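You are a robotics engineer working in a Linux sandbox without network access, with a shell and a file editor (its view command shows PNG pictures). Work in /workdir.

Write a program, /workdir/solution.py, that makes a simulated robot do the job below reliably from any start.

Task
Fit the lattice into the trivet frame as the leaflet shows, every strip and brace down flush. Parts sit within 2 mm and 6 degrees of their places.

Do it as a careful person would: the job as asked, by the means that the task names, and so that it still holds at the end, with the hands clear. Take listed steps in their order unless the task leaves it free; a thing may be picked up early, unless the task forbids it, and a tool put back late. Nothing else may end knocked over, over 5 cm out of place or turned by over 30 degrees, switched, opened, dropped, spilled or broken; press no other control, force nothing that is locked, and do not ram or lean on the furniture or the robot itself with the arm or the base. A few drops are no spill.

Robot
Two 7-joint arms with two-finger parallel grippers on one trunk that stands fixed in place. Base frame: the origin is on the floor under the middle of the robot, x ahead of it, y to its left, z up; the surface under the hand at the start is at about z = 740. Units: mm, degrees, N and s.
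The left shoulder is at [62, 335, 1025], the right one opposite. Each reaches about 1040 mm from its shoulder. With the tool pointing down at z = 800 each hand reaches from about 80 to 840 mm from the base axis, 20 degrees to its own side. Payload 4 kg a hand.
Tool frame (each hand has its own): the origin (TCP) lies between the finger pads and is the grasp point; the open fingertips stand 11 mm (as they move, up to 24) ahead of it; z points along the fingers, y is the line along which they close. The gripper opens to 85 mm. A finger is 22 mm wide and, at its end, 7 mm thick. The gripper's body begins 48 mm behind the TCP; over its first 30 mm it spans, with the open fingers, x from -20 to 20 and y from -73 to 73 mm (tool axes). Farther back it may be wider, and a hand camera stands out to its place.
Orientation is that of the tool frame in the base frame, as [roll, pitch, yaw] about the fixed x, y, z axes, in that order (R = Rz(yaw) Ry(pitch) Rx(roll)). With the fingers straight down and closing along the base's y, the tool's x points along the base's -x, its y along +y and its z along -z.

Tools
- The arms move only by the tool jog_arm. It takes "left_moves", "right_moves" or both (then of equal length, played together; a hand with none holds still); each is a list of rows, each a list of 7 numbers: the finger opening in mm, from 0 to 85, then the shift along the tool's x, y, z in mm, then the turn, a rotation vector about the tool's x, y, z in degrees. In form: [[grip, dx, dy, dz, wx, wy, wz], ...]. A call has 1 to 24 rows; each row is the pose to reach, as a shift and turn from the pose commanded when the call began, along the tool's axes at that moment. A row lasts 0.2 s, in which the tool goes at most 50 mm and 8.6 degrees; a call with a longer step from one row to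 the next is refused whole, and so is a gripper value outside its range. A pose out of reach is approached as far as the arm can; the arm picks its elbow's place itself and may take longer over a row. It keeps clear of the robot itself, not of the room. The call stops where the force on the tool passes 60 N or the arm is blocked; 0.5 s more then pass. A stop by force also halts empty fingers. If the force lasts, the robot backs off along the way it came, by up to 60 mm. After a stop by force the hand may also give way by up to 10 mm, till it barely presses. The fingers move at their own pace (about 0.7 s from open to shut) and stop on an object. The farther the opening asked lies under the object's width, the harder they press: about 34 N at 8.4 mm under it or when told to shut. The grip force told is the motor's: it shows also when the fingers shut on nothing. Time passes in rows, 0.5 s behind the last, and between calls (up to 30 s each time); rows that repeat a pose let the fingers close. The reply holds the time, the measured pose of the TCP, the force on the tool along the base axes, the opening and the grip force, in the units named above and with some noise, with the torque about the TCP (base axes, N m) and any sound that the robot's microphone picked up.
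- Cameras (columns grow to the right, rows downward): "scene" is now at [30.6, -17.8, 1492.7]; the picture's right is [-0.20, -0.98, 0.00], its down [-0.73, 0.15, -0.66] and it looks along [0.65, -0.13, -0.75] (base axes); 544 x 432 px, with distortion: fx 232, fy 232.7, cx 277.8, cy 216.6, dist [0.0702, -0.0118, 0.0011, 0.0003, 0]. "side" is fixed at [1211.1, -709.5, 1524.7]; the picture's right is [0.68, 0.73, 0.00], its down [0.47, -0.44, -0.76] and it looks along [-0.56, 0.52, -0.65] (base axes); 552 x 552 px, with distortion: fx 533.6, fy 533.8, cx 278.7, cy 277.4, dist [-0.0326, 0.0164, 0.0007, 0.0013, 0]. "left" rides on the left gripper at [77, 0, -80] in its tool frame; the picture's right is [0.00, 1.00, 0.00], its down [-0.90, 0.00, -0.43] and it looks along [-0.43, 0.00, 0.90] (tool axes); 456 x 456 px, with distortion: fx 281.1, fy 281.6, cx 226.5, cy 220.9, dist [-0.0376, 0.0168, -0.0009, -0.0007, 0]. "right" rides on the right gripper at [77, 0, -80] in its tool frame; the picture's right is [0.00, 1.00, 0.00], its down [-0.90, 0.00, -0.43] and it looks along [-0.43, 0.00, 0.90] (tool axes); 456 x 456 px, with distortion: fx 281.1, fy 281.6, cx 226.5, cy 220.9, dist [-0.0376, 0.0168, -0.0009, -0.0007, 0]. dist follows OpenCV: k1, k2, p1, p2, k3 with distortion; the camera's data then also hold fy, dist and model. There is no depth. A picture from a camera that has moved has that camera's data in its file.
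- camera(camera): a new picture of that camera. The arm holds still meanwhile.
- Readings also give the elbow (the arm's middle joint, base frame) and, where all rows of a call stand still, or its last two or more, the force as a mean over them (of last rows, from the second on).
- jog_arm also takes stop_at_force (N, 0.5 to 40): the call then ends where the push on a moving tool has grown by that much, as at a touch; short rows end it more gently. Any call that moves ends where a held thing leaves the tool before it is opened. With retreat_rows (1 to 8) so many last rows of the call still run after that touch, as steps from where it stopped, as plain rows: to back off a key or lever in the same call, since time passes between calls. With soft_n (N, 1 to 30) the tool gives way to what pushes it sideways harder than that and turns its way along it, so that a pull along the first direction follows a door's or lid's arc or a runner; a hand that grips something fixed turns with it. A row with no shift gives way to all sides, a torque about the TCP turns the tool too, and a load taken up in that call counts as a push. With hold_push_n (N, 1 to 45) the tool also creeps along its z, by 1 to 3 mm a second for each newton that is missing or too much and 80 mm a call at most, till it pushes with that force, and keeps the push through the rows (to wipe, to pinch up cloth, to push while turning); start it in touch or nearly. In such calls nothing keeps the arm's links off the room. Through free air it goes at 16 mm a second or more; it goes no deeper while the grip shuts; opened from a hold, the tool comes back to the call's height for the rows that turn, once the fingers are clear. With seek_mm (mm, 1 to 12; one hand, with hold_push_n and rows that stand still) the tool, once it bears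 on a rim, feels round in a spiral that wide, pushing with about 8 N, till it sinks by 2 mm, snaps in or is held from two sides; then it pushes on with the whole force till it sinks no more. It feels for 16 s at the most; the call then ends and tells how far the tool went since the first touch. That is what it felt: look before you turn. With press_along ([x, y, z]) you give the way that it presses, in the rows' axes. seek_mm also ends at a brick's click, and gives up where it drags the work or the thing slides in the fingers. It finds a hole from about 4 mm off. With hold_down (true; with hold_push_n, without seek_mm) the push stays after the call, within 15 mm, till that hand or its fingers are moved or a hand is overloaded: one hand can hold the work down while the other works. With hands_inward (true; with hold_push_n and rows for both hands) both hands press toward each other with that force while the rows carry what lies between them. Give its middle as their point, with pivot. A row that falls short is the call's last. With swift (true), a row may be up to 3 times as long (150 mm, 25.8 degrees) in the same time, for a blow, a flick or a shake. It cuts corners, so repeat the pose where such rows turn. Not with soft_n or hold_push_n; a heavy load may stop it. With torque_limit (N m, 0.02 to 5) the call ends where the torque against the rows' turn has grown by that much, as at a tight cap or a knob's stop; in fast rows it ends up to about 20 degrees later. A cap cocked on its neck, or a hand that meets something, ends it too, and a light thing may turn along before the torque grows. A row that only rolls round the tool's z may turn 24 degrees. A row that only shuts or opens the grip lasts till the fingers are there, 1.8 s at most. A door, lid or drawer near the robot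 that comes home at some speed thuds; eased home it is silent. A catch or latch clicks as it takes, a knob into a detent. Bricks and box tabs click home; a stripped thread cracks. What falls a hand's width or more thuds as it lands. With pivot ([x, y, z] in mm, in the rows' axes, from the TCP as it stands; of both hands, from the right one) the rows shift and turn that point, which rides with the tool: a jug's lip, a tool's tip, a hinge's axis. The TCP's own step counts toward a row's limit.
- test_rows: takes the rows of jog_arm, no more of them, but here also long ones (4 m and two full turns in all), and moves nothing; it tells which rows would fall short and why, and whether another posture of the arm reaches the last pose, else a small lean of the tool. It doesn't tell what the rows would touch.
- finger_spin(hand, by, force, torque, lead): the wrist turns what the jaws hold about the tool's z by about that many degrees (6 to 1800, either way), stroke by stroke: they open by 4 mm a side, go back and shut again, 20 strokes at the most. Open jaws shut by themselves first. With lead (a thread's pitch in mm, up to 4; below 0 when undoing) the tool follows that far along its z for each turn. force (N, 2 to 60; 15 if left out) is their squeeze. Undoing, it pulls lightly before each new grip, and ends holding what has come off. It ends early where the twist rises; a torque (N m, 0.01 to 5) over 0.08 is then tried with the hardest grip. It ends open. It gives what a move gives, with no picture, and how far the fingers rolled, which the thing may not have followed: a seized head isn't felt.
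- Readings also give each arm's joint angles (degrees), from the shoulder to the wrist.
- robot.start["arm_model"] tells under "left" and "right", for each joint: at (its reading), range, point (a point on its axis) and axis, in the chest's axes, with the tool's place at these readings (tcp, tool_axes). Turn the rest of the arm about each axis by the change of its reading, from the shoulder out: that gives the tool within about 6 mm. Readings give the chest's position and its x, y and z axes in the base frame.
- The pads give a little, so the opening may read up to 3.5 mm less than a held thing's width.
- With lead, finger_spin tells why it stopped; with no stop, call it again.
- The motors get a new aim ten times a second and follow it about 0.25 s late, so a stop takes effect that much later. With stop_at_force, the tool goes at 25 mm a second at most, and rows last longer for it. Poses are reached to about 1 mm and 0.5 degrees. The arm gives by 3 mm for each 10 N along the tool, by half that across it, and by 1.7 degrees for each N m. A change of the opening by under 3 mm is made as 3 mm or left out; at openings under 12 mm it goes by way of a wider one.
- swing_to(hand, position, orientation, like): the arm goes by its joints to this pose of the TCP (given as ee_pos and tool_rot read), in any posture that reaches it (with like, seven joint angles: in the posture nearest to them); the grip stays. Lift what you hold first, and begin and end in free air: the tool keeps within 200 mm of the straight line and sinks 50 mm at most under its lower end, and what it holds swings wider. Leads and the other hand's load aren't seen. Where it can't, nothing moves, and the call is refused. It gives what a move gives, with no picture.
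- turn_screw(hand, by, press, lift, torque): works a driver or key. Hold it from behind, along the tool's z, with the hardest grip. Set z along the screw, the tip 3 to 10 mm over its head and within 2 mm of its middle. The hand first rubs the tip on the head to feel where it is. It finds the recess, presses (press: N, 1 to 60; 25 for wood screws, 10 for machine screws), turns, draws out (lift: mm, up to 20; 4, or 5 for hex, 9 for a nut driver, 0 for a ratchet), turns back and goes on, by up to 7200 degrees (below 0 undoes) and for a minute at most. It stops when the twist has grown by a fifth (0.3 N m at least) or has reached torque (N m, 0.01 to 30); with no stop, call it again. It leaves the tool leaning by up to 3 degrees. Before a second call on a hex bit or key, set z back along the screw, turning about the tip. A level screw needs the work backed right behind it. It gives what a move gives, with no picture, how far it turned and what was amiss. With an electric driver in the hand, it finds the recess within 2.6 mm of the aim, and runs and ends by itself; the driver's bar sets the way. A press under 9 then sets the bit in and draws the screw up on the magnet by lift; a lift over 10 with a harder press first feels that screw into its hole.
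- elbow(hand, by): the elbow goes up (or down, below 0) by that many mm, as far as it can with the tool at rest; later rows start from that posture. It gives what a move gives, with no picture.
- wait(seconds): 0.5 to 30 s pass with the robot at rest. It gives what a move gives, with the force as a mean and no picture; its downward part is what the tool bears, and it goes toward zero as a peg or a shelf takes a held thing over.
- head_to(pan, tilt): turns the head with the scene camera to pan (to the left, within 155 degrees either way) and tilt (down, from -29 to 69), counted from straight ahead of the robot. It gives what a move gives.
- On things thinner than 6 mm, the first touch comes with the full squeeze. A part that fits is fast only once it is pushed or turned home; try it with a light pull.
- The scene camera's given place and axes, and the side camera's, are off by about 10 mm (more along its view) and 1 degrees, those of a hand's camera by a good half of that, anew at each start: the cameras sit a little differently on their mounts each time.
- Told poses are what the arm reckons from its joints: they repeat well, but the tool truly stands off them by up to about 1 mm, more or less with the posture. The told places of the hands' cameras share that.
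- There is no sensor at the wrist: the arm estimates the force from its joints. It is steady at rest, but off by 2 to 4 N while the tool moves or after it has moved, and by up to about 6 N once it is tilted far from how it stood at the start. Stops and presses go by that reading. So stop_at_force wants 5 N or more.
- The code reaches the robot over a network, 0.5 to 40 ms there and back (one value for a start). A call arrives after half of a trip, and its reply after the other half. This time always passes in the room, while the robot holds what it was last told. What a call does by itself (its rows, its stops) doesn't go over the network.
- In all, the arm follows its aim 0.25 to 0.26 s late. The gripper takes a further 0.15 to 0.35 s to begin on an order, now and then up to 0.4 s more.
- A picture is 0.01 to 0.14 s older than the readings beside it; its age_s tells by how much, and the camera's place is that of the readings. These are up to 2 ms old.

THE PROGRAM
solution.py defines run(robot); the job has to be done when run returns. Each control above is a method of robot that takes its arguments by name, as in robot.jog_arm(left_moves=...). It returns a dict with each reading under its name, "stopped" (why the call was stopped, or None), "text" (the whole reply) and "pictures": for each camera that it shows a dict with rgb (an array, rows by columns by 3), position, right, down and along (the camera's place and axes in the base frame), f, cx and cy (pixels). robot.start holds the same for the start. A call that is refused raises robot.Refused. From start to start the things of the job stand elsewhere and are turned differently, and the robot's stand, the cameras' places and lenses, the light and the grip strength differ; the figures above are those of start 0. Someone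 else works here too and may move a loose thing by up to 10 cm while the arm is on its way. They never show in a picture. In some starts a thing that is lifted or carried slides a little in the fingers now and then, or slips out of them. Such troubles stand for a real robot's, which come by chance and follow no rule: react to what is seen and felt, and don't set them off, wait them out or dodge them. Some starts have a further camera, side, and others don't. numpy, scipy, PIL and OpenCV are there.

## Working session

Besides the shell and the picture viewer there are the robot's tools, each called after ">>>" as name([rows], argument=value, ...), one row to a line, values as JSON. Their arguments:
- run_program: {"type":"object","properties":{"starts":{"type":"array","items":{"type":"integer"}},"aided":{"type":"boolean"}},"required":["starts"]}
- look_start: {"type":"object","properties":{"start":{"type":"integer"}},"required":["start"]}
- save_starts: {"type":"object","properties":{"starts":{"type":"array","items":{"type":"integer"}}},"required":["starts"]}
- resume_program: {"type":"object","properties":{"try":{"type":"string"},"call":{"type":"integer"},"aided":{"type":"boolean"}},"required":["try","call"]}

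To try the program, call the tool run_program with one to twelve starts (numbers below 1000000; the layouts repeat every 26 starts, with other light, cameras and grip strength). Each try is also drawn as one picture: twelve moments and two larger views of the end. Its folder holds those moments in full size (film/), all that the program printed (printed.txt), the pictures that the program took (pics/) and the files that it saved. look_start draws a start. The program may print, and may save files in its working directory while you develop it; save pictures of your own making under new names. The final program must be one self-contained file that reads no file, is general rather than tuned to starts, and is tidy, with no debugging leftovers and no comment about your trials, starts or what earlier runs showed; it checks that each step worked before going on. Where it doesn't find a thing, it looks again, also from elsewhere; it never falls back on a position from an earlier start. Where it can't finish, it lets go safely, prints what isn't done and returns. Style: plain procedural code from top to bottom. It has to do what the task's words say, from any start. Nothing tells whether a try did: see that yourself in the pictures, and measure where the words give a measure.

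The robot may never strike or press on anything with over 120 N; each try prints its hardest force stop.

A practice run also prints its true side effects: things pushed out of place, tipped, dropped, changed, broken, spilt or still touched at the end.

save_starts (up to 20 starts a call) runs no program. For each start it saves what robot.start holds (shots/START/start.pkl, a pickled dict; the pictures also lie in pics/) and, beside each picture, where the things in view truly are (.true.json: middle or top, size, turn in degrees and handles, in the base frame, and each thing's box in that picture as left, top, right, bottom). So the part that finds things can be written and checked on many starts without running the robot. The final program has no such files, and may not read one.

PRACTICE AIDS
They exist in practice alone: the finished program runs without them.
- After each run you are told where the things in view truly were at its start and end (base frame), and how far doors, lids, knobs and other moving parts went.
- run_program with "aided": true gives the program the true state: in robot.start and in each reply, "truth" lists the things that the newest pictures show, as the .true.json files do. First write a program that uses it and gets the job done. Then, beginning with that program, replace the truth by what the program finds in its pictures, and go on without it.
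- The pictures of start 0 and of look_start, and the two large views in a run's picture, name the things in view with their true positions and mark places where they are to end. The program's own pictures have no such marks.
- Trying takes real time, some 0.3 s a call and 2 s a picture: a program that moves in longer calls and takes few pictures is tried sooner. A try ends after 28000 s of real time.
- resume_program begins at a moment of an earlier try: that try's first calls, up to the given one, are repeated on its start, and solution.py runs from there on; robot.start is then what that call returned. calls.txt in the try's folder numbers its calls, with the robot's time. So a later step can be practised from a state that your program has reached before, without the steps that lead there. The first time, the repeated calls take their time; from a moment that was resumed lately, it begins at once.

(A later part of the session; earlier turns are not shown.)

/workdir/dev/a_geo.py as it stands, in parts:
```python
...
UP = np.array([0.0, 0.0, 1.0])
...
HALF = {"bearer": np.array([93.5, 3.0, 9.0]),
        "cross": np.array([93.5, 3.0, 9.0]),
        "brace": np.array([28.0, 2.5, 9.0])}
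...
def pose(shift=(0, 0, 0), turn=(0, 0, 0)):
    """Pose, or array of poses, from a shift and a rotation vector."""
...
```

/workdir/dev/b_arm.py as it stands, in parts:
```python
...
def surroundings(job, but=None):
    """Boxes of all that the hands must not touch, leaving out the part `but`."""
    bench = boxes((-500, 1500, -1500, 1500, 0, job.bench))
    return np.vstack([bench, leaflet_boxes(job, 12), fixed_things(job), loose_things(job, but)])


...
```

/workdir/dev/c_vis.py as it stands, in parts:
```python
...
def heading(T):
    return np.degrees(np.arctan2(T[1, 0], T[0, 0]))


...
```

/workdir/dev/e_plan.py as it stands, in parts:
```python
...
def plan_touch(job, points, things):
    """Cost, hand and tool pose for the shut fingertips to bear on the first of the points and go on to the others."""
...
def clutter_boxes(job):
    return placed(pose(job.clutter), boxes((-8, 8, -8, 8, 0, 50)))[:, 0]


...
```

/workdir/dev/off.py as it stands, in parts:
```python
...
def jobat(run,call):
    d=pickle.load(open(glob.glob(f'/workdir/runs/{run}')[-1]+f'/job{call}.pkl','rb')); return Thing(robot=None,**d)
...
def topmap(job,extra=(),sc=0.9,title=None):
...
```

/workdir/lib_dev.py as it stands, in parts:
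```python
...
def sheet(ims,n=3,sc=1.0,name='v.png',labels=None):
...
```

```bash
cd /workdir && cat dev/d_scan.py dev/dbg.py dev/off.py dev/t16.py dev/ed.py dev/mk.sh dev/res.sh
```

```text
# ---------------------------------------------------------------- getting to know the bench

EYE = np.array([77.0, 0.0, -80.0])
AIM = unit(np.array([-0.23, 0.0, 1.0]))


def go_to_see(job, hand, points, distance, directions=(-UP,), facing=None, avoid=None):
    """Takes a hand's camera to about that distance from the points, looking in one of the directions, if it can."""
    points = np.atleast_2d(points)
    leans = np.arange(-48, 49, 8)
    stances = grid([0], [0], [0], leans, leans, np.arange(-180, 180, 15))
    stances = stances[norm(stances[:, 3:5], axis=1) < 50]
    T = from_stance(stances)
    T[:, :3, 3] = points.mean(0) - T[:, :3, :3] @ (EYE + distance * AIM)
    askew = norm((T[:, :3, :3] @ AIM)[:, None] - unit(np.array(directions, float)), axis=-1).min(1)
    cost = 900 * askew + 0.3 * effort(job, hand, T)
    if facing is not None:
        cost += 3 * np.abs((stances[:, 5] - facing + 180) % 360 - 180)
    job.opening[hand] = 85.0
    other = np.vstack([arm_now(job, OTHER[hand]), boxes() if avoid is None else avoid])
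    order = np.argsort(cost)
    order = order[room_in_joints(job, hand, T[order]) > 2][:900]
    order = order[clearance(arm_boxes(job, hand, T[order], 85.0), np.vstack([surroundings(job), grown(other, 12)]), 20.0) > 15][:150]
    screens = np.vstack([placed(tool_pose(job, OTHER[hand]), hand_boxes(job.read[OTHER[hand] + "_grip_width"])), leaflet_boxes(job)])
    for i in order:
        cost[i] += 700 * hidden(apply(T[i], EYE), points, np.vstack([screens, placed(T[i], finger_boxes(85.0))])).mean()
    for goal in T[order[np.argsort(cost[order])][:24:6]]:
        poses = plan_route(job, hand, goal)
        if poses is not None:
            follow(job, hand, poses)
            return True
    return False


def look_at(job, hand, *where):
    return look(job, hand) if go_to_see(job, hand, *where) else None


def upright(job, hand, point, twist):
    """The tool pose at a point, with the fingers down, that asks that angle of the wrist."""
    return from_stance(np.r_[point, 0, 0, posture(job, hand, from_stance(np.r_[point, 0, 0, 0]))[3] - twist])


def overview(job, scatter):
    """Pictures all round from high above the bench."""
    way = {hand: SIDE[hand] * np.sign(job.read[hand + "_joint angles"][6]) for hand in HANDS}
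    for hand in HANDS:
        here = tool_pose(job, hand)
        slide(job, hand, raised(here, max(0.0, 1060 - here[2, 3])))
    for hand in sorted(HANDS, key=lambda hand: -SIDE[hand] * job.read[hand + "_ee_pos"][1]):
        travel(job, hand, upright(job, hand, (480, SIDE[hand] * 380, 1060), 135 * way[hand]))
    views = []
    for hand in HANDS:
        for x, y, twist in ((560, 230, 130), (600, 200, 42), (600, 170, -48), (580, 290, -130)):
            spot = np.array([x, SIDE[hand] * y, 1060]) + job.random.uniform(-1, 1, 3) * (scatter, scatter, 0)
            travel(job, hand, upright(job, hand, spot, twist * way[hand]))
            views.append(look(job, hand))
    return views


def match_cameras(job, views):
    """Works out from views of the frame how the cameras truly sit on the hands. Tells whether the views agree."""
    fits = [find_frame(job, [view]) for view in views]
    good = [(view, fit) for view, fit in zip(views, fits) if fit and fit.support > 0.85]
    if {view.hand for view, _ in good} != set(HANDS):
        return False
    mount, frame, misses = solve_mounts(job, *zip(*good))
    log("mount", len(good), misses.round(1), offset(np.eye(4), mount["left"]), offset(np.eye(4), mount["right"]), frame[:3, 3], heading(frame))
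    if (misses > 6).sum() > len(misses) / 8:
        return False
    job.mount, job.bench = mount, frame[2, 3]
    job.frame = pose(frame[:3, 3], (0, 0, heading(frame)))
    return True


def circle_frame(job):
    """Close views of the frame from all sides, by both hands."""
    views = []
    for hand in HANDS:
        park(job, OTHER[hand])
        s = SIDE[hand]
        for facing, direction in ((90 * s, (0.3, -0.6 * s, -1)), (0, (0, 0, -1)), (-90 * s, (0.2, 0, -1)), (180, (0.7, -0.2 * s, -1))):
            views.append(look_at(job, hand, job.frame[:3, 3] + RIM * UP, 230, [direction], facing))
    return [view for view in views if view]


def survey(job, scatter=0.0):
    """Pictures from above of all the bench within reach."""
    views = []
    for hand in HANDS[::-1]:
        park(job, OTHER[hand])
        for row, y in enumerate(SIDE[hand] * np.array([70, 210, 350, 490])):
            for x in (520, 660, 800)[::(-1) ** row]:
                views.append(look_at(job, hand, (x, y, job.bench) + job.random.normal(0, (scatter, scatter, 0)), 260))
    return [view for view in views if view]


def side_directions(T, slant):
    """Downward directions from which the faces of a part at T show."""
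    across_it = unit(np.cross(UP, T[:3, 0]))
    return [side * slant * across_it - UP for side in (-1, 1)]


def part_points(kind, T):
    return apply(T, np.outer((-1, -0.7, 0.7, 1), HALF[kind] * (1, 0, 0)))


def nearer_hand(job, point):
    """The hand on the side of the point, with the other one out of its way."""
    hand = "left" if point[1] > 0 else "right"
    make_room(job, hand, [from_stance(np.r_[point[:2], job.bench + 120, 0, 0, turn]) for turn in (0, 120, 240)])
    return hand


def forget(job, part):
    job.loose = [other for other in job.loose if other is not part]


def inspect(job, part):
    """Takes a close look at a newly found part, to be sure of its kind and pose; forgets it if it isn't there."""
    hand = nearer_hand(job, part.pose[:3, 3])
    slant = 0.25 + 0.5 * abs(part.pose[2, 2])
    view = look_at(job, hand, part_points(part.kind, part.pose), 135 + 0.6 * HALF[part.kind][0], side_directions(part.pose, slant))
    views = part.views + [view] * 2 if view else part.views
    blockers = np.vstack([grown(fixed_things(job), -0.3), loose_things(job, part)])
    swing = np.degrees(1.5 / HALF[part.kind][0])
    fit = max((settle(job, views, part.kind, part.pose @ pose(turn=(roll, 0, 0)), (1.5, 1, 1, 5, swing, swing), blockers)
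               for roll in (-15, 0, 15)), key=evidence)
    fit = rested(job, views, fit, blockers)
    if fit.kind != "brace":
        fit = strip_kind(job, views, fit, blockers)
    log("inspect", fit.kind, fit.pose[:3, 3], round(heading(fit.pose), 1), fit.pose[2, :3], round(fit.support, 2), view and view.n)
    part.kind, part.pose, part.checked = fit.kind, fit.pose, True
    if fit.support < 0.6:
        forget(job, part)


def take_stock(job, views):
    """Finds and inspects the loose parts that the views show."""
    find_parts(job, views)
    for part in sorted(job.loose, key=lambda part: (part.pose[1, 3] > 0, part.pose[0, 3])):
        if not part.checked:
            inspect(job, part)


def get_bearings(job):
    """Finds the frame and the leaflet from high above, and then measures the frame and the cameras from near."""
    for scatter in (0, 25, 40, 40):
        views = overview(job, scatter)
        if match_cameras(job, views):
            job.mount_doubt = 3.0
            job.leaflet = find_leaflet(job, views)
            if job.leaflet is not None:
                break
    else:
        raise Trouble("the frame or the leaflet was not found")
    for _ in range(3):
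        close = circle_frame(job)
        if match_cameras(job, views + close):
            job.mount_doubt = 0.0
            return square_frame(job, close)
        views = []
        check_frame(job)
    raise Trouble("the frame could not be measured")


def search_bench(job, scatter):
    """Forgets the loose parts, and finds them and the boards anew."""
    job.loose = []
    for spread in (scatter, 30):
        views = survey(job, spread)
        learn_white(job, views)
        job.boards, job.clutter = max(find_boards(job, views), job.boards, key=len), find_clutter(job, views)
        take_stock(job, views)
        if len(job.boards) == 2 and not lacking(job):
            return


def search_near(job, point):
    """Looks for missing parts round a point, in rings that widen, and at last all over the bench."""
    views = []
    for radius in (60, 150):
        for angle in np.radians((45, 135, 225, 315)) + radius / 115:
            spot = np.r_[point[:2] + radius * np.array([np.cos(angle), np.sin(angle)]), job.bench]
            views.append(look_at(job, nearer_hand(job, point), spot, 240))
        take_stock(job, [view for view in views if view])
        if not lacking(job):
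            return
    search_bench(job, 30)


import pickle, time, os
np.set_printoptions(suppress=True, linewidth=220, precision=2, legacy='1.25')
_LOG = open('log.txt', 'w')
_N = [0]; _CALLS = [0]; _JOB = [None]
def log(*a):
    print(*a, file=_LOG, flush=True)
def keep(p):
    with open('views.pkl', 'ab') as f:
        pickle.dump(dict(p, rgb=cv2.imencode('.png', p['rgb'])[1]), f)
    _N[0] += 1
    return _N[0] - 1
_look = look
def look(job, hand):
    v = _look(job, hand)
    p = dict(v.picture); p['hand'] = hand; p['tag'] = __import__('sys')._getframe(1).f_code.co_name + '<' + __import__('sys')._getframe(2).f_code.co_name; p['state'] = {k: x for k, x in job.read.items() if k not in ('arm_model', 'text')}
    v.n = keep(p)
    return v
class Counting:
    def __init__(s, r): s.r = r; s.Refused = r.Refused; s.start = r.start
    def __getattr__(s, n):
        def call(**k):
            _CALLS[0] += 1
            return getattr(s.r, n)(**k)
        return call
_new_job = new_job
def new_job(robot):
    return _new_job(Counting(robot))
def checkpoint(job):
    for p in job.loose: p.views = [] if p.checked else p.views
    pickle.dump({k: v for k, v in vars(job).items() if k != 'robot'}, open(f'job{_CALLS[0]}.pkl', 'wb'))
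    log('-- call', _CALLS[0], 't', job.read['clock'], 'cpu', round(time.process_time()), 'MB', __import__('resource').getrusage(0).ru_maxrss // 1024)
def restore(robot, run, call):
    job = Thing(robot=Counting(robot), **pickle.load(open(f'/workdir/runs/{run}/job{call}.pkl', 'rb'))); _CALLS[0] = call
    job.misses = getattr(job, "misses", [])
    return job
def brief(job, h):
    r = job.read
    return f"F={r[h+'_contact_force']} w={r[h+'_grip_width']} ff={r[h+'_finger_force']}"
import sys,pickle,time,glob
sys.path.insert(0,'/workdir')
import os; os.chdir('/workdir')
import lib_dev
from lib_dev import sheet
for f in sorted(glob.glob('/workdir/dev/[a-h]_*.py')): exec(compile(open(f).read(),f,'exec'))
np.set_printoptions(suppress=True,linewidth=200,precision=2)
def log(*a): print(*a)
def blank(read):
    job = Thing(robot=None, read=dict(read), frame=None, leaflet=None, boards=[], loose=[], slots=[], bench=BENCH, mount={h:np.eye(4) for h in HANDS}, mount_doubt=10.0,
                held={h: None for h in HANDS}, opening={h: 85.0 for h in HANDS}, random=np.random.default_rng(0),
                shoulder={h: np.array([60.0, 330.0 * SIDE[h], 1025.0]) for h in HANDS})
    job.aim={h:tool_pose(job,h) for h in HANDS}
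    return job
def replay(job,p):
    job.read=dict(p['state']); job.robot=Thing(camera=lambda camera:{'pictures':{camera:p}})
    v=look(job,p['hand']); v.tag=p.get('tag'); return v
def draw(job,view,items,sc=2,crop=None):
    im=cv2.resize(view.picture['rgb'],None,fx=sc,fy=sc,interpolation=cv2.INTER_CUBIC)
    for it in items:
        shape,T=it[:2]; col=it[2] if len(it)>2 else (0,255,255)
        s=seen_edges(job,view,SHAPES[shape] if isinstance(shape,str) else shape,T)
        if len(s.points)==0: continue
        for u in edge_geometry(s,T)[0]: cv2.circle(im,(int((u[0]+.5)*sc),int((u[1]+.5)*sc)),1 if sc>1.5 else 0,col,-1)
    return im
def drawboxes(job,view,B,im,sc,col=(255,0,255)):
    eye=inv(camera_pose(job,view))
    for b in B:
        for ax in range(3):
            for s1 in (-1,1):
                for s2 in (-1,1):
                    o=b[3]+s1*b[4,(ax+1)%3]*b[(ax+1)%3]+s2*b[4,(ax+2)%3]*b[(ax+2)%3]
                    Q=apply(eye,o+np.linspace(-1,1,8)[:,None]*b[4,ax]*b[ax]); Q=Q[Q[:,2]>15]
                    if len(Q)>1: cv2.polylines(im,[np.clip((pixels(view,Q)+.5)*sc,-5000,5000).astype(np.int32)],False,col,1)
    return im
def load(run):
    d=pickle.load(open(glob.glob(f'/workdir/runs/{run}')[-1]+'/job.pkl','rb')); return Thing(robot=None,**d)

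def eye_of(start):
    st=lib_dev.start(start) if isinstance(start,int) else start; j=blank(st); return {h:inv(tool_pose(j,h))@told_pose(st['pictures'][h]) for h in HANDS}
def jobat(run,call):
    d=pickle.load(open(glob.glob(f'/workdir/runs/{run}')[-1]+f'/job{call}.pkl','rb')); return Thing(robot=None,**d)
def marks(job,view,shape,T,sc=4,size=150,blockers=None,mid=None):
    s=seen_edges(job,view,SHAPES[shape] if isinstance(shape,str) else shape,T,blockers)
    im=cv2.resize(view.picture['rgb'],None,fx=sc,fy=sc,interpolation=cv2.INTER_CUBIC)
    c=in_sight(job,view,T[None,:3,3] if mid is None else np.array([mid],float))[0][0]
    if len(s.points):
        miss,con,_=edge_offsets(s,T,1.5)
        for u,m,k in zip(edge_geometry(s,T)[0],miss,con):
            cv2.circle(im,(int((u[0]+.5)*sc),int((u[1]+.5)*sc)),1 if sc<4 else 2,(0,0,255) if k<=5 else (0,255,0) if abs(m)<.8 else (255,0,255),-1)
    x,y=(np.clip(c-size/2,0,456-size)*sc).astype(int)
    return im[y:y+int(size*sc),x:x+int(size*sc)]
def topmap(job,extra=(),sc=0.9,title=None):
    im=np.full((int(660*sc),int(1320*sc),3),255,np.uint8)
    def px(P): return np.c_[(660-P[:,1])*sc,(960-P[:,0])*sc].astype(np.int32)
    def B(bs,col):
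        for b in bs:
            c=b[3]+(grid((-1,1),(-1,1),(-1,1))*b[4])@b[:3]
            cv2.polylines(im,[cv2.convexHull(px(c))],True,col,1)
    for x in range(400,960,100): cv2.line(im,(0,int((960-x)*sc)),(im.shape[1],int((960-x)*sc)),(230,230,230)); cv2.putText(im,str(x),(0,int((960-x)*sc)),0,.4,(0,0,0))
    for y in range(-600,660,100): cv2.line(im,(int((660-y)*sc),0),(int((660-y)*sc),im.shape[0]),(230,230,230)); cv2.putText(im,str(y),(int((660-y)*sc),10),0,.4,(0,0,0))
    B(leaflet_boxes(job),(150,150,150)); B(fixed_things(job),(0,0,200)); B(loose_things(job),(200,0,0))
    for e in extra: B(e,(0,160,0))
    return im
exec(open('/workdir/dev/off.py').read()); exec(open('/workdir/dev/mock.py').read())
import re
ims=[]
cases=[('019_start4',812)]
for run in ('021_start6','021_start17','021_start25'):
    L=open(f'runs/{run}/log.txt').read().split('\n')
    c=[int(L[i-1].split()[2]) for i,l in enumerate(L) if l.startswith('NUDGE') and L[i-1].startswith('-- call')]
    cases+=[(run,c[k]) for k in ((0,) if run!='021_start17' else (0,-3))]
for run,call in cases:
    job=jobat(run,call); job.misses=[]; job.clutter=getattr(job,'clutter',np.zeros((0,3))); ex=[]
    slots=next_slots(job)
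    for part in job.loose:
        if part.kind!=slots[0].kind: continue
        t=time.time(); p=plan_fetch(job,slots,[part])
        if p and p.cost<45: continue
        h,T,mv=plan_nudge(job,part); P0=part.pose; ex+=[placed(pose(m),part_box(part)) for m in mv]
        part.pose=pose(mv[1])@P0; q=plan_fetch(job,slots,[part]); part.pose=P0
        print(run,call,part.pose[:3,3],p and round(p.cost),h,mv[0].round(),mv[1].round(),'then',q and (round(q.cost),q.hand),round(time.time()-t,1))
    ims.append(topmap(job,ex,0.5))
sheet(ims,2)
def sub(p,a,b,new):
    p='/workdir/dev/'+p; s=open(p).read(); assert s.count(a)==1,(a,s.count(a)); i=s.index(a); j=s.index(b,i+1) if b else len(s)
    open(p,'w').write(s[:i]+new+s[j:])
def rep(p,old,new):
    p='/workdir/dev/'+p; s=open(p).read(); assert s.count(old)==1,(old,s.count(old)); open(p,'w').write(s.replace(old,new))
A,B,V,W,S,P,F,G='a_geo.py b_arm.py c_vis.py c_vis2.py d_scan.py e_plan.py f_act.py g_run.py'.split()
#!/bin/bash
cd /workdir/dev; cat [a-h]_*.py dbg.py "$@" > ../solution.py; python3 -m py_compile ../solution.py
#!/bin/bash
# usage: res.sh RUN CALL  -> solution.py that resumes from the saved job
cd /workdir
python3 - "$1" "$2" <<'P'
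import sys,base64,zlib
run,call=sys.argv[1],int(sys.argv[2])
b=base64.b64encode(zlib.compress(open(f'/workdir/runs/{run}/job{call}.pkl','rb').read())).decode()
open('/workdir/dev/xr.py','w').write(f'''
import base64,zlib
def new_job(robot):
    job = Thing(robot=Counting(robot), **pickle.loads(zlib.decompress(base64.b64decode("{b}")))); _CALLS[0] = {call}
    fresh = dict(clutter=np.zeros((0,3)), misses=[], reviews=0, flush=False)
    for k, v in fresh.items():
        if not hasattr(job, k): setattr(job, k, v)
    return job
''')
P
bash dev/mk.sh xr.py $3
```

```bash
cd /workdir && tail -75 runs/022_start25/printed.txt | cut -c1-260; ls runs/022_start25 | head -30
```

```text
Trouble: a part slipped out of the left hand.
Trouble: a brace is no longer where it was.
Trouble: no hand can get at a brace.
Trouble: no hand can get at a brace.
Trouble: no hand can get at a brace.
Trouble: no hand can get at a brace.
Trouble: no hand can get at a brace.
Trouble: no hand can get at a brace.
Trouble: no hand can get at a brace.
Trouble: no hand can get at a brace.
Trouble: no hand can get at a brace.
Trouble: no hand can get at a brace.
Trouble: no hand can get at a brace.
Trouble: no hand can get at a brace.
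Not done: still to fit are 1 x brace.
calls.txt
film
film.png
job0.pkl
job1001.pkl
job1011.pkl
job1026.pkl
job1036.pkl
job1048.pkl
job1063.pkl
job1092.pkl
job1097.pkl
job1099.pkl
job1101.pkl
job1103.pkl
job1105.pkl
job1107.pkl
job1109.pkl
job1111.pkl
job1113.pkl
job1115.pkl
job1117.pkl
job195.pkl
job207.pkl
job216.pkl
job258.pkl
job265.pkl
job306.pkl
job313.pkl
job356.pkl
```

```bash
cd /workdir && export OMP_NUM_THREADS=1 && grep -nE "inspect|NUDGE|PICK|TROUBLE|HAND OVER|PUT DOWN|DRAG|last look" runs/022_start25/log.txt | cut -c1-200 | tail -90 | head -80; cat > dev/t22.py <<'E'
exec(open('/workdir/dev/off.py').read()); exec(open('/workdir/dev/mock.py').read())
job=jobat('022_start25',1092)
part=job.loose[0]; print(part.pose)
things=surroundings(job,part)
top = part.pose[:3, 3] + UP * np.min(HALF[part.kind] / np.maximum(np.abs(part.pose[2, :3]), 1e-3))
print(top, plan_touch(job,[top],things)[:2], plan_touch(job,[top],things[:1])[:2], job.leaflet[:3,3], heading(job.leaflet))
sheet([topmap(job,[clutter_boxes(job)])],1)
E
python3 dev/t22.py
```

```text
44:inspect cross [ 545.54 -398.98  757.97] 52.1 [ 0.1  -0.09  0.99] 0.93 40
46:inspect cross [ 629.21 -344.92  760.16] 90.0 [ 0. -0.  1.] 0.93 41
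48:inspect cross [ 673.23 -345.07  760.16] 90.0 [-0. -0.  1.] 0.95 42
52:inspect bearer [ 717.08 -344.92  760.16] 90.0 [-0. -0.  1.] 0.93 43
54:inspect bearer [ 760.87 -344.81  760.16] 90.0 [ 0. -0.  1.] 0.88 44
56:inspect bearer [ 805.23 -344.83  760.16] 90.0 [-0. -0.  1.] 0.97 45
57:inspect brace [590.12 210.63 742.66] 79.6 [ 0.  1. -0.] 0.96 46
58:inspect brace [711.26  69.27 742.66] 20.1 [-0.  1. -0.] 0.9 47
59:inspect brace [740.7  317.92 749.16] 132.4 [-0. -0.  1.] 0.88 48
60:inspect brace [741.56 175.96 760.16] 173.1 [ 0. -0.  1.] 0.93 49
63:inspect brace [761.75 233.12 760.16] 76.3 [ 0. -0.  1.] 0.94 50
64:inspect brace [785.52 141.96 760.16] 90.2 [-0. -0.  1.] 0.84 51
65:inspect brace [809.82 254.94 760.16] 98.4 [ 0. -0.  1.] 0.89 52
82:inspect brace [828.79 149.76 749.16] 86.2 [-0. -0.  1.] 0.87 77
85:DRAG [709.49 -91.46 740.16] [679.68 -71.54 740.16] right 1.272240722253166 [69.   96.   40.38]
90:PICK bearer [ 760.87 -344.81  760.16] right 0.0 6.0 [  0.     0.    22.34   0.   180.     0.  ] 12.0
91:  last look 81 0.99 188 [-0.14 -0.14  0.08  0.02 -0.05 -0.03]
104:PICK bearer [ 717.08 -344.92  760.16] right 0.0 6.0 [  0.     0.    22.34   0.   180.     0.  ] 12.0
105:  last look 88 0.98 180 [-0.16  0.32  0.1  -0.03 -0.09 -0.04]
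116:PICK bearer [ 805.23 -344.83  760.16] right 5.2 6.0 [  0.     2.12  22.25   0.   179.83  -7.85] 12.0
117:  last look 95 0.9 187 [-0.4   0.27  0.13 -0.01 -0.09  0.01]
128:PICK cross [ 673.23 -345.07  760.16] right 1.5 6.0 [-23.     0.    22.34   0.   180.     0.  ] 12.0
131:  last look 100 0.99 138 [ 0.36  0.    0.02  0.02 -0.02 -0.06]
142:PICK cross [ 629.21 -344.92  760.16] right 1.5 6.0 [-23.     0.    22.34   0.   180.     0.  ] 12.0
143:  last look 107 1.0 135 [-0.28 -0.2   0.02  0.01 -0.02 -0.07]
154:PICK cross [ 545.54 -398.98  757.97] right 1.8 6.0 [-23.     0.    22.34 180.     0.     0.  ] 12.0
155:  last look 114 0.96 130 [ 0.11  0.19  0.   -0.02 -0.02 -0.03]
166:PICK brace [740.7  317.92 749.16] left 0.3 5.0 [  0.     0.    22.32   0.   180.     0.  ] 12.0
167:  last look 121 0.84 68 [-0.42 -0.07 -0.03  0.    0.01 -0.17]
171:TROUBLE a part slipped out of the left hand 
199:inspect brace [590.21 210.56 742.66] 79.5 [ 0.  1. -0.] 0.95 155
200:inspect brace [704.12 179.53 753.66] 134.2 [-0.  1.  0.] 0.94 156
201:inspect brace [711.43  69.07 742.66] 20.2 [0. 1. 0.] 0.95 157
202:inspect brace [744.2  184.32 753.66] 169.5 [-0.  1. -0.] 0.95 158
205:inspect brace [761.78 232.63 760.16] 76.3 [ 0. -0.  1.] 0.91 159
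206:inspect brace [785.66 141.92 760.16] 89.8 [-0. -0.  1.] 0.85 160
207:inspect brace [809.69 255.17 760.16] 98.4 [0. 0. 1.] 0.91 161
208:inspect brace [828.66 149.65 749.16] 86.3 [ 0. -0.  1.] 0.93 162
210:PICK brace [761.78 232.63 760.16] left 0.6 5.0 [  0.     0.    22.32   0.   180.     0.  ] 12.0
211:  last look 163 0.9 68 [-0.1   0.42 -0.01  0.01  0.01  0.02]
222:PICK brace [809.69 255.17 760.16] left 10.6 5.0 [   5.04    2.12   21.69    0.77 -167.85    7.33] 12.0
223:  last look 168 0.97 80 [-0.09 -0.05 -0.01  0.02  0.    0.36]
236:PICK brace [785.66 141.92 760.16] left 26.6 5.0 [  2.53   2.12  26.09 174.77   0.4   -9.16] 12.0
237:  last look 175 0.88 113 [-0.38  0.55 -0.01  0.05  0.01 -0.04]
240:HAND OVER left [620.19 125.88 984.9 ] [-0.03 -0.98 -0.19] [  0.     0.   -26.32   0.     0.     0.  ] 7.6
257:PICK brace [704.12 179.53 753.66] left 30.8 18.0 [  21.88   24.14    0.    -14.71 -119.84  119.84] 12.0
258:  last look 182 0.93 134 [-0.29 -0.01  0.07  0.01  0.04 -0.01]
262:HAND OVER left [668.84  30.18 874.15] [-0.12 -0.95 -0.28] [-15.54   0.   -26.18   0.     6.     0.  ] 13.6
275:PICK brace [744.2  184.32 753.66] left 29.8 18.0 [  21.88   24.14    0.    -14.71 -119.84  119.84] 12.0
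276:  last look 189 0.85 134 [-7.25 -0.03  5.14  0.   -5.44 -0.01]
277:TROUBLE a brace is no longer where it was 
288:inspect brace [590.3  210.55 742.66] 79.4 [ 0.  1. -0.] 0.93 215
289:inspect brace [711.23  69.04 742.66] 20.1 [-0.  1. -0.] 0.9 216
290:inspect brace [752.22 188.07 753.66] 162.7 [ 0.  1. -0.] 0.94 217
291:inspect brace [828.41 149.96 749.16] 86.2 [-0. -0.  1.] 0.92 218
293:PICK brace [711.23  69.04 742.66] left 33.6 18.0 [-21.88  24.14   0.    89.51  10.99  10.99] 7.0
294:  last look 219 1.0 134 [ 0.04 -0.05  0.05 -0.01 -0.13  0.02]
297:HAND OVER left [544.11 212.47 895.79] [ 0.04 -0.56 -0.83] [ 13.     0.    26.32 180.     0.     0.  ] 12.6
310:PICK brace [752.22 188.07 753.66] left 31.1 18.0 [  21.88   24.14    0.    -14.71 -119.84  119.84] 7.0
311:  last look 226 1.0 134 [-0.23 -0.01 -0.11  0.    0.14 -0.01]
315:HAND OVER left [658.2  223.89 870.93] [ 0.29 -0.92 -0.25] [-13.     0.   -26.32   0.     0.   180.  ] 12.7
330:NUDGE brace [828.41 149.96 749.16] left [ 14.94 188.44  -0.  ] [-75.88 184.6    0.  ] [832.2  148.94 784.39  -4.14 -15.45 -15.  ]
331:  last look 233 1.0 87 [-0.07 -0.31 -0.   -0.05  0.   -0.12]
336:inspect brace [807.94 219.62 743.11] 89.7 [-0.    0.94  0.33] 0.83 238
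338:NUDGE brace [590.3  210.55 742.66] left [-5.63 -1.77 -0.  ] [-29.95   9.95  -0.  ] [ 590.3   210.55  769.29    0.     -0.   -165.  ]
339:  last look 239 0.99 165 [ 0.07 -0.06 -0.02 -0.01  0.11 -0.04]
344:inspect brace [571.04 216.79 742.66] 79.5 [ 0.  1. -0.] 0.91 244
346:PICK brace [571.04 216.79 742.66] right 30.2 18.0 [-21.88  24.14   0.    89.51  10.99  10.99] 12.0
347:  last look 245 0.79 134 [ 0.1  -0.03 -0.3   0.01  0.16  0.01]
351:HAND OVER right [689.25  71.43 880.09] [ 0.17  0.96 -0.24] [ 13.     0.    26.32   0.   180.     0.  ] 13.4
364:TROUBLE no hand can get at a brace 
368:TROUBLE no hand can get at a brace 
372:TROUBLE no hand can get at a brace 
376:TROUBLE no hand can get at a brace 
380:TROUBLE no hand can get at a brace 
384:TROUBLE no hand can get at a brace 
388:TROUBLE no hand can get at a brace 
392:TROUBLE no hand can get at a brace 
396:TROUBLE no hand can get at a brace 
400:TROUBLE no hand can get at a brace 
[[  0.01  -0.33   0.94 807.94]
 [  1.     0.    -0.   219.62]
 [ -0.     0.94   0.33 743.11]
 [  0.     0.     0.     1.  ]]
[807.94 219.62 745.76] (np.float64(inf), 'left') (np.float64(1.170673296351327), 'left') [539.01 -66.44 740.01] 0.9762148479519333
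```

View /workdir/v.png

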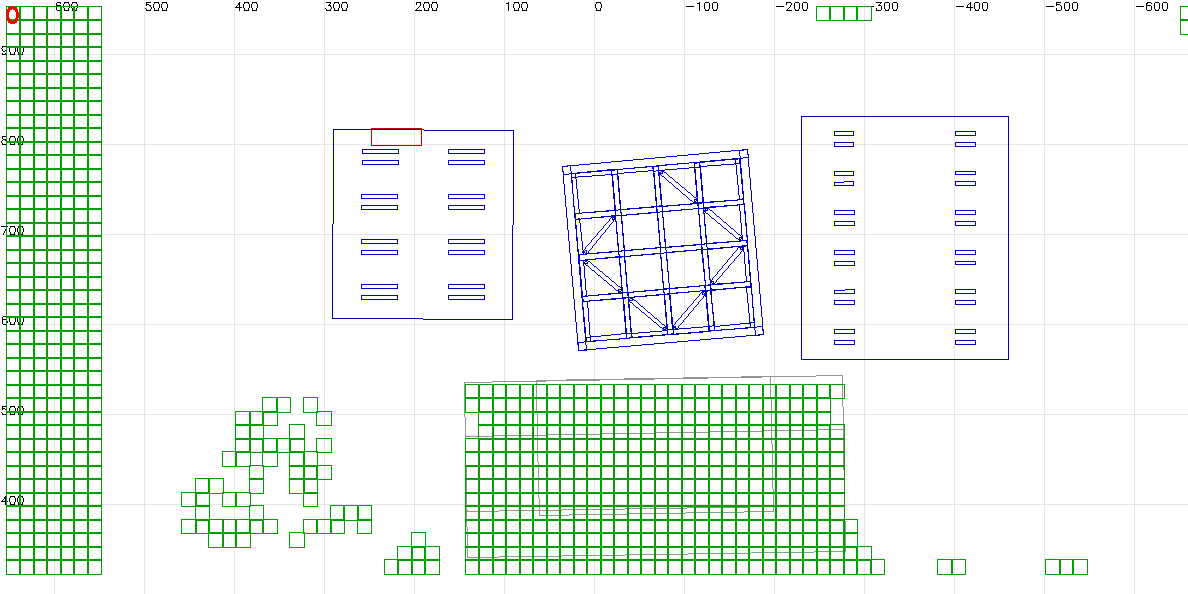

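```bash
cd /workdir && export OMP_NUM_THREADS=1 && sed -n 328,337p runs/022_start25/log.txt | cut -c1-220; cat lib_dev.py | head -60; cat dev/c_vis2.py
```

```text
  seated [231, 232] 8.0 8.3 0.96 [0.6  0.17]
-- call 985 t 1414.0 cpu 142 MB 313
NUDGE brace [828.41 149.96 749.16] left [ 14.94 188.44  -0.  ] [-75.88 184.6    0.  ] [832.2  148.94 784.39  -4.14 -15.45 -15.  ]
  last look 233 1.0 87 [-0.07 -0.31 -0.   -0.05  0.   -0.12]
  bearing 0.11699329680652681 F=[0.5, 2.2, 4.2] w=0.0 ff=33.0
  drawn -2.2830067031934504 F=[1.5, 0.7, -0.7] w=0.0 ff=34.8 [-0.37 -0.28  0.19 -0.07  0.   -0.1 ]
-- call 1001 t 1447.2 cpu 146 MB 313
  cand 0.39 [817.5 222.5] 84 12 brace 0.84 81 [809.06 221.37 741.87] True
inspect brace [807.94 219.62 743.11] 89.7 [-0.    0.94  0.33] 0.83 238
-- call 1011 t 1458.8 cpu 147 MB 313
import json,glob,pickle,numpy as np
def truth(s):
    out=[]
    for f in sorted(glob.glob(f'shots/{s}/pics/*.true.json')):
        for t in json.load(open(f))['things']:
            if not any(t['name']==o['name'] and t['centre']==o['centre'] for o in out): out.append(t)
    return sorted(out,key=lambda t:(t['name'],t['centre']))
def start(s): return pickle.load(open(f'shots/{s}/start.pkl','rb'))
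import cv2
def proj(p,P):
    P=np.asarray(P,float); d=P-p['position']
    x=d@p['right']/(d@p['along']); y=d@p['down']/(d@p['along'])
    k1,k2,p1,p2,k3=p['dist']; r=x*x+y*y; f=1+k1*r+k2*r*r+k3*r**3
    return np.stack([p['cx']+p['f']*(x*f+2*p1*x*y+p2*(r+2*x*x)),p['cy']+p['fy']*(y*f+p1*(r+2*y*y)+2*p2*x*y)],-1)
def warp(p,o,u,v,w,h,s=1):
    U,V=np.meshgrid(np.arange(int(w*s))/s,np.arange(int(h*s))/s)
    P=np.array(o)+U[...,None]*np.array(u)+V[...,None]*np.array(v)
    m=proj(p,P).astype(np.float32)
    return cv2.remap(p['rgb'],m[...,0],m[...,1],cv2.INTER_CUBIC)
def sheet(ims,n=3,sc=1.0,name='v.png',labels=None):
    out=[]
    for i,im in enumerate(ims):
        im=cv2.resize(np.ascontiguousarray(im),None,fx=sc,fy=sc,interpolation=cv2.INTER_CUBIC)
        if im.ndim==2: im=np.dstack([im]*3)
        cv2.putText(im,str(labels[i] if labels else i),(5,22),0,.7,(255,0,0),2); out.append(im)
    H=max(o.shape[0] for o in out); W=max(o.shape[1] for o in out)
    out=[np.pad(o,((0,H-o.shape[0]),(0,W-o.shape[1]),(0,0))) for o in out]
    while len(out)%n: out.append(out[0]*0)
    cv2.imwrite(name,np.vstack([np.hstack(out[i:i+n]) for i in range(0,len(out),n)])[...,::-1])
def views(run):
    import os
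    out=[]; f=open(glob.glob(f'/workdir/runs/{run}')[-1]+'/views.pkl','rb')
    while True:
        try: p=pickle.load(f)
        except (EOFError,pickle.UnpicklingError): return out
        if p['rgb'].ndim<3: p['rgb']=cv2.imdecode(p['rgb'],1)
        out.append(p)


def square_frame(job, views):
    """Turns the frame's own axes so that x runs between the deep notches, which take the bearers."""
    marks = grid([89.0], (PITCH * np.array([-1, 0, 1])[:, None] + (-8, 0, 8)).ravel(), [14.0])
    depth = [[], []]
    for quarter in range(4):
        T = job.frame @ pose(turn=90 * quarter * UP)
        for view in views:
            at, shown = in_sight(job, view, apply(T, marks))
            facing = unit(apply(inv(T), view.told[:3, 3]) - marks)[:, 0] < -0.35
            light = sample(tint(view, (1, 0, 0)), at).reshape(3, 3)
            depth[quarter % 2] += list((light @ (0.5, -1, 0.5))[(shown & facing).reshape(3, 3).all(1)])
    log("notches", [(len(d), round(float(np.median(d)), 3)) for d in depth])
    if np.median(depth[1]) > np.median(depth[0]):
        job.frame = job.frame @ pose(turn=90 * UP)


def learn_white(job, views):
    """Notes the bench's own colour as each camera sees it."""
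    for hand in HANDS:
        colours = np.vstack([view.image[::4, ::4].reshape(-1, 3) for view in views if view.hand == hand])
        job.white[hand] = np.median(np.log(colours[colours[:, 1] >= np.percentile(colours[:, 1], 75)] + 20), 0)


def shade(job, view, weights):
    """A tint, counted from that of the bench."""
    return tint(view, weights) - np.float32(job.white[view.hand] @ weights)


def find_clutter(job, views):
    """Spots that the views show to be covered by the blue cloth, that they don't show, or that lie far out."""
    cloth = [np.float32(shade(job, view, WARMTH) < -CLOTH) for view in views]
    values, shown = top_view(job, views, cloth, job.bench + 10, 15.0)
    spots = area_points(15.0, job.bench)[0]
    return spots[(values > 0.4).ravel() | (shown == 0).ravel() | (np.abs(spots[:, 1] - job.frame[1, 3]) > 630)]


def board_likeness(job, view):
    """How much each pixel looks like a board: bluer than the bench, or darker and without a colour."""
    warm, green, light = (shade(job, view, mix) for mix in (WARMTH, GREENNESS, (0, 1, 0)))
    plain = np.clip((0.14 - np.maximum(np.abs(green), warm)) / 0.05, 0, 1) * (warm > -CLOTH)
    return plain * (np.clip(-warm / 0.15, 0, 1) + np.clip(-light / 0.1 - 0.7, 0, 1))


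def find_boards(job, views):
    """The blue-grey boards on which the parts come, as far as the views show them."""
    values = top_view(job, views, [board_likeness(job, view) for view in views], job.bench + 11, 4.0)[0]
    spots = area_points(4.0, job.bench)[0]

    def blank(image, T, half):
        image[(np.abs(apply(inv(T), spots)[:, :2]) < half).all(1).reshape(image.shape)] = 0

    blank(values, job.frame, 106)
    values = cv2.morphologyEx(values, cv2.MORPH_CLOSE, np.ones((5, 5)))
    boards = []
    for kind in ("strip board", "brace board"):
        half = SHAPES[kind]["half"]
        fits, left = [], values.copy()
        for _ in range(3):
            T = find_rectangle(job, left, np.ones_like(left), 4.0, half, 200, np.arange(0, 180, 5))[1]
            blank(left, T, half)
            near = nearest_views(job, views, T[:3, 3], 5)
            for turn, spread in grid((0, 90), (6, 15)):
                found = search_pose(job, near, SHAPES[kind], T @ pose(turn=(0, 0, turn)), (spread, spread, 0.3, 0.1, 0.1, 2))
                fits.append(fit_pose(job, near, SHAPES[kind], found, (5, 5, 0.3, 0.03, 0.03, 3)))
        best = max(fits, key=lambda fit: fit.support * (fit.count > 300))
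        log(kind, [round(float(f.support), 2) for f in fits], best.pose[:3, 3], heading(best.pose))
        if best.support > 0.48:
            boards.append(Thing(kind=kind, pose=pose(np.r_[best.pose[:2, 3], job.bench], (0, 0, heading(best.pose)))))
            blank(values, best.pose, half)
    return boards


# ---------------------------------------------------------------- finding the parts

CELL = 2.5
LEVELS = np.arange(2.0, 47, 4)


def nearest_views(job, views, point, count):
    """The views, `count` at most, that show a point from nearest."""
    around = point + grid([-25, 0, 25], [-25, 0, 25], [0])
    worth = [in_sight(job, view, around)[1].mean() / norm(view.told[:3, 3] - point) for view in views]
    return [views[i] for i in np.argsort(worth)[::-1][:count] if worth[i] > 0]


def wood_maps(job, views):
    """Maps, for strips and for braces, of how much unknown wood the views agree on over each spot of the bench."""
    spots, size = area_points(CELL, job.bench)
    total = np.zeros((len(LEVELS), len(spots), 3), np.float32)
    work = placed(job.frame, work_shape(job)["solid"][1:])
    known = np.vstack([grown(work, 1.2), grown(loose_things(job), 1.2), leaflet_boxes(job, 3)])
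    for view in views:
        warm, red = shade(job, view, WARMTH), shade(job, view, REDNESS)
        cherry = np.clip((red - 0.2) / 0.1, 0, 1)
        free = open_pixels(job, view, np.vstack([known, view.other_arm]), 2) > 0.9
        warm = cv2.GaussianBlur(np.maximum(warm, 0), (0, 0), 1.0)
        pale = np.clip((cv2.morphologyEx(warm, cv2.MORPH_TOPHAT, np.ones((35, 35))) - 0.02) / 0.07, 0, 1)
        image = np.float32(np.dstack([pale * (1 - cherry), cherry, free]) * free[..., None])
        eye = inv(camera_pose(job, view))
        near = np.nonzero(in_sight(job, view, spots + 20 * UP, border=-30, hands=False)[1])[0]
        for level, height in enumerate(LEVELS if len(near) else ()):
            total[level, near] += sample(image, pixels(view, apply(eye, spots[near] + height * UP)))
    agreed = np.clip((total[..., :2] / np.maximum(total[..., 2:], 1.5) - 0.45) / 0.45, 0, 1)
    return agreed.reshape(len(LEVELS), *size, 2).transpose(3, 0, 1, 2)


def best_bar(wood, half):
    """Score, middle and heading of the bar of that half length that stands out most in a map."""
    size = int((half + 14) / CELL)
    around = grid(*[np.arange(-size, size + 1) * CELL] * 2, [0])
    best = (-np.inf, None, None)
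    for turn in np.arange(0, 180, 180 / half):
        along, aside = np.abs(apply(pose(turn=(0, 0, -turn)), around)[:, :2]).T
        core = np.exp(-0.5 * (aside / 2.5) ** 2)
        inside, beyond, beside = core * (along < half), core * (along > half + 4) * (along < half + 14), (np.abs(aside - 15) < 2.5) * (along < half)
        kernel = inside / inside.sum() - 0.3 * beyond / beyond.sum() - 0.4 * beside / beside.sum()
        score = cv2.filter2D(wood, -1, np.float32(kernel.reshape(2 * size + 1, -1)), borderType=cv2.BORDER_CONSTANT)
        if score.max() > best[0]:
            best = (score.max(), AREA[0] + CELL * np.array(np.unravel_index(score.argmax(), score.shape)), turn)
    return best


def evidence(fit):
    return fit.count * (fit.support - 0.6)


def settle(job, views, kind, T, spread, blockers):
    """Searches for a part near T and fits it."""
    T = search_pose(job, views, SHAPES[kind], T, spread, blockers)
    fit = fit_pose(job, views, SHAPES[kind], T, (5, 5, 5, 8, 5, 5), blockers)
    fit.kind = kind
    return fit


def identify(job, views, kinds, middle, turn, heights):
    """The best fit of a part of one of the kinds that lies about there, whichever side is up, level or aslant."""
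    blockers = np.vstack([grown(fixed_things(job), -0.3), loose_things(job)])
    views = nearest_views(job, views, np.r_[middle, job.bench + 15], 4 if "brace" in kinds else 5)
    half, fits = HALF[kinds[0]][0], []
    swing = np.degrees(3 / half)
    for rises in ((0,), (-9, 9), (-18, 18)):
        fits += [settle(job, views, kinds[0], pose(np.r_[middle, job.bench + height], (0, 0, turn))
                        @ pose(turn=(0, np.degrees(np.arcsin(rise / half)), 0)) @ pose(turn=(roll, 0, 0)),
                        (3, 3, 3, 12, 1.3 * swing, 1.3 * swing), blockers)
                 for height, roll, rise in grid(heights, (0, 45, 90, 135), rises) if height > abs(rise)]
        fits = sorted(fits, key=evidence)[-2:]
        fits += [settle(job, views, kind, fit.pose @ pose(turn=(roll, 0, 0)), (3, 0.7, 0.7, 4, swing / 2, swing / 3), blockers)
                 for fit in fits for kind in kinds for roll in ((0,) if kind == "brace" else (0, 180))]
        if max(fits, key=evidence).support > 0.8:
            break
    return max(fits, key=evidence)


def rested(job, views, fit, blockers):
    """The fit laid level on the surface under it, if the views bear that out."""
    up = fit.pose[2, :3]
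    axis = np.abs(up).argmax()
    levels = job.bench + HALF[fit.kind][axis] + np.array([0, 11, 16.5, RIM])
    level = levels[np.abs(levels - fit.pose[2, 3]).argmin()]
    if axis == 0 or abs(up[axis]) < 0.96 or abs(up[0]) * HALF[fit.kind][0] > 2 or abs(level - fit.pose[2, 3]) > 2.5:
        return fit
    roll = 90 * np.round(np.degrees(np.arctan2(up[1], up[2])) / 90)
    T = pose(np.r_[fit.pose[:2, 3], level], (0, 0, heading(fit.pose))) @ pose(turn=(roll, 0, 0))
    doubt = np.array([3, 3, 3, 0.01, 0.01, 0.01])
    doubt[[axis, axis + 3]] = 0.01, 3
    laid = fit_pose(job, views, SHAPES[fit.kind], T, doubt, blockers)
    laid.kind = fit.kind
    return laid if laid.support > fit.support - 0.08 else fit


def strip_kind(job, views, fit, blockers):
    """Tells a cross strip from an upturned bearer, and the other way round, by the step at its ends."""
    def ends(kind, T):
        edges = SHAPES[kind]["edges"]
        shape = dict(SHAPES[kind], edges=edges[np.abs(edges[:, 0]) > 87])
        found = [edge_offsets(seen, T, 1.5) for seen in (seen_edges(job, view, shape, T, blockers) for view in views) if len(seen.points)]
        return sum((np.minimum(contrast / 25, 1) * (np.abs(miss) < 0.9) - 0.4).sum() for miss, contrast, _ in found)

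    other = Thing(**vars(fit))
    other.kind, other.pose = "cross" if fit.kind == "bearer" else "bearer", fit.pose @ pose(turn=(180, 0, 0))
    log("   ends", [(f.kind, round(f.pose[2, 2]), round(float(ends(f.kind, f.pose)), 1)) for f in (fit, other)])
    return max((fit, other), key=lambda f: ends(f.kind, f.pose) + 2 * f.pose[2, 2])


def missing(job, kind):
    """How many parts of a kind are neither in place, nor in a hand, nor known to lie somewhere."""
    known = job.loose + [part for part in job.held.values() if part]
    return sum(slot.kind == kind and not slot.filled for slot in job.slots) - sum(part.kind == kind for part in known)


def lacking(job):
    return sum(missing(job, kind) for kind in HALF) > 0


def find_parts(job, views):
    """Adds the parts that the views show, and that aren't known yet, to the loose ones."""
    spots, size = area_points(CELL, job.bench)
    for kinds, wood in zip((("cross", "bearer"), ("brace",)), wood_maps(job, views)):
        half = HALF[kinds[0]][0]
        for _ in range(14):
            if sum(missing(job, kind) for kind in kinds) <= 0:
                break
            score, middle, turn = best_bar(np.minimum(wood.sum(0), 2.5) / 2.5, half)
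            if score < 0.2:
                break
            along, aside = np.abs(apply(inv(pose(np.r_[middle, 0], (0, 0, turn))), spots)[:, :2]).T.reshape(2, *size)
            profile = wood[:, (along < half) & (aside < 6)].mean(1)
            height = np.average(LEVELS, weights=profile ** 2 + 1e-9)
            fit = identify(job, views, kinds, middle, turn, [h for h in (5, 12, 20, 28, 35) if abs(h - height) < 12])
            apart = clearance(grown(part_box(fit), -2)[None], loose_things(job))[0] > 0
            log('  cand', round(score, 2), middle, round(turn), round(height), fit.kind, round(fit.support, 2), fit.count, fit.pose[:3, 3], apart)
            wood[:, (along < half + 3) & (aside < 5)] = 0
            if fit.support > 0.72 and fit.count > 60 and apart:
                job.loose.append(Thing(kind=fit.kind, pose=fit.pose, checked=False, views=nearest_views(job, views, fit.pose[:3, 3], 3)))
                along, aside = np.abs(apply(inv(pose(fit.pose[:3, 3], (0, 0, heading(fit.pose)))), spots)[:, :2]).T.reshape(2, *size)
                wood[:, (along < half + 5) & (aside < 6 + 7 * abs(fit.pose[2, 1]))] = 0
```

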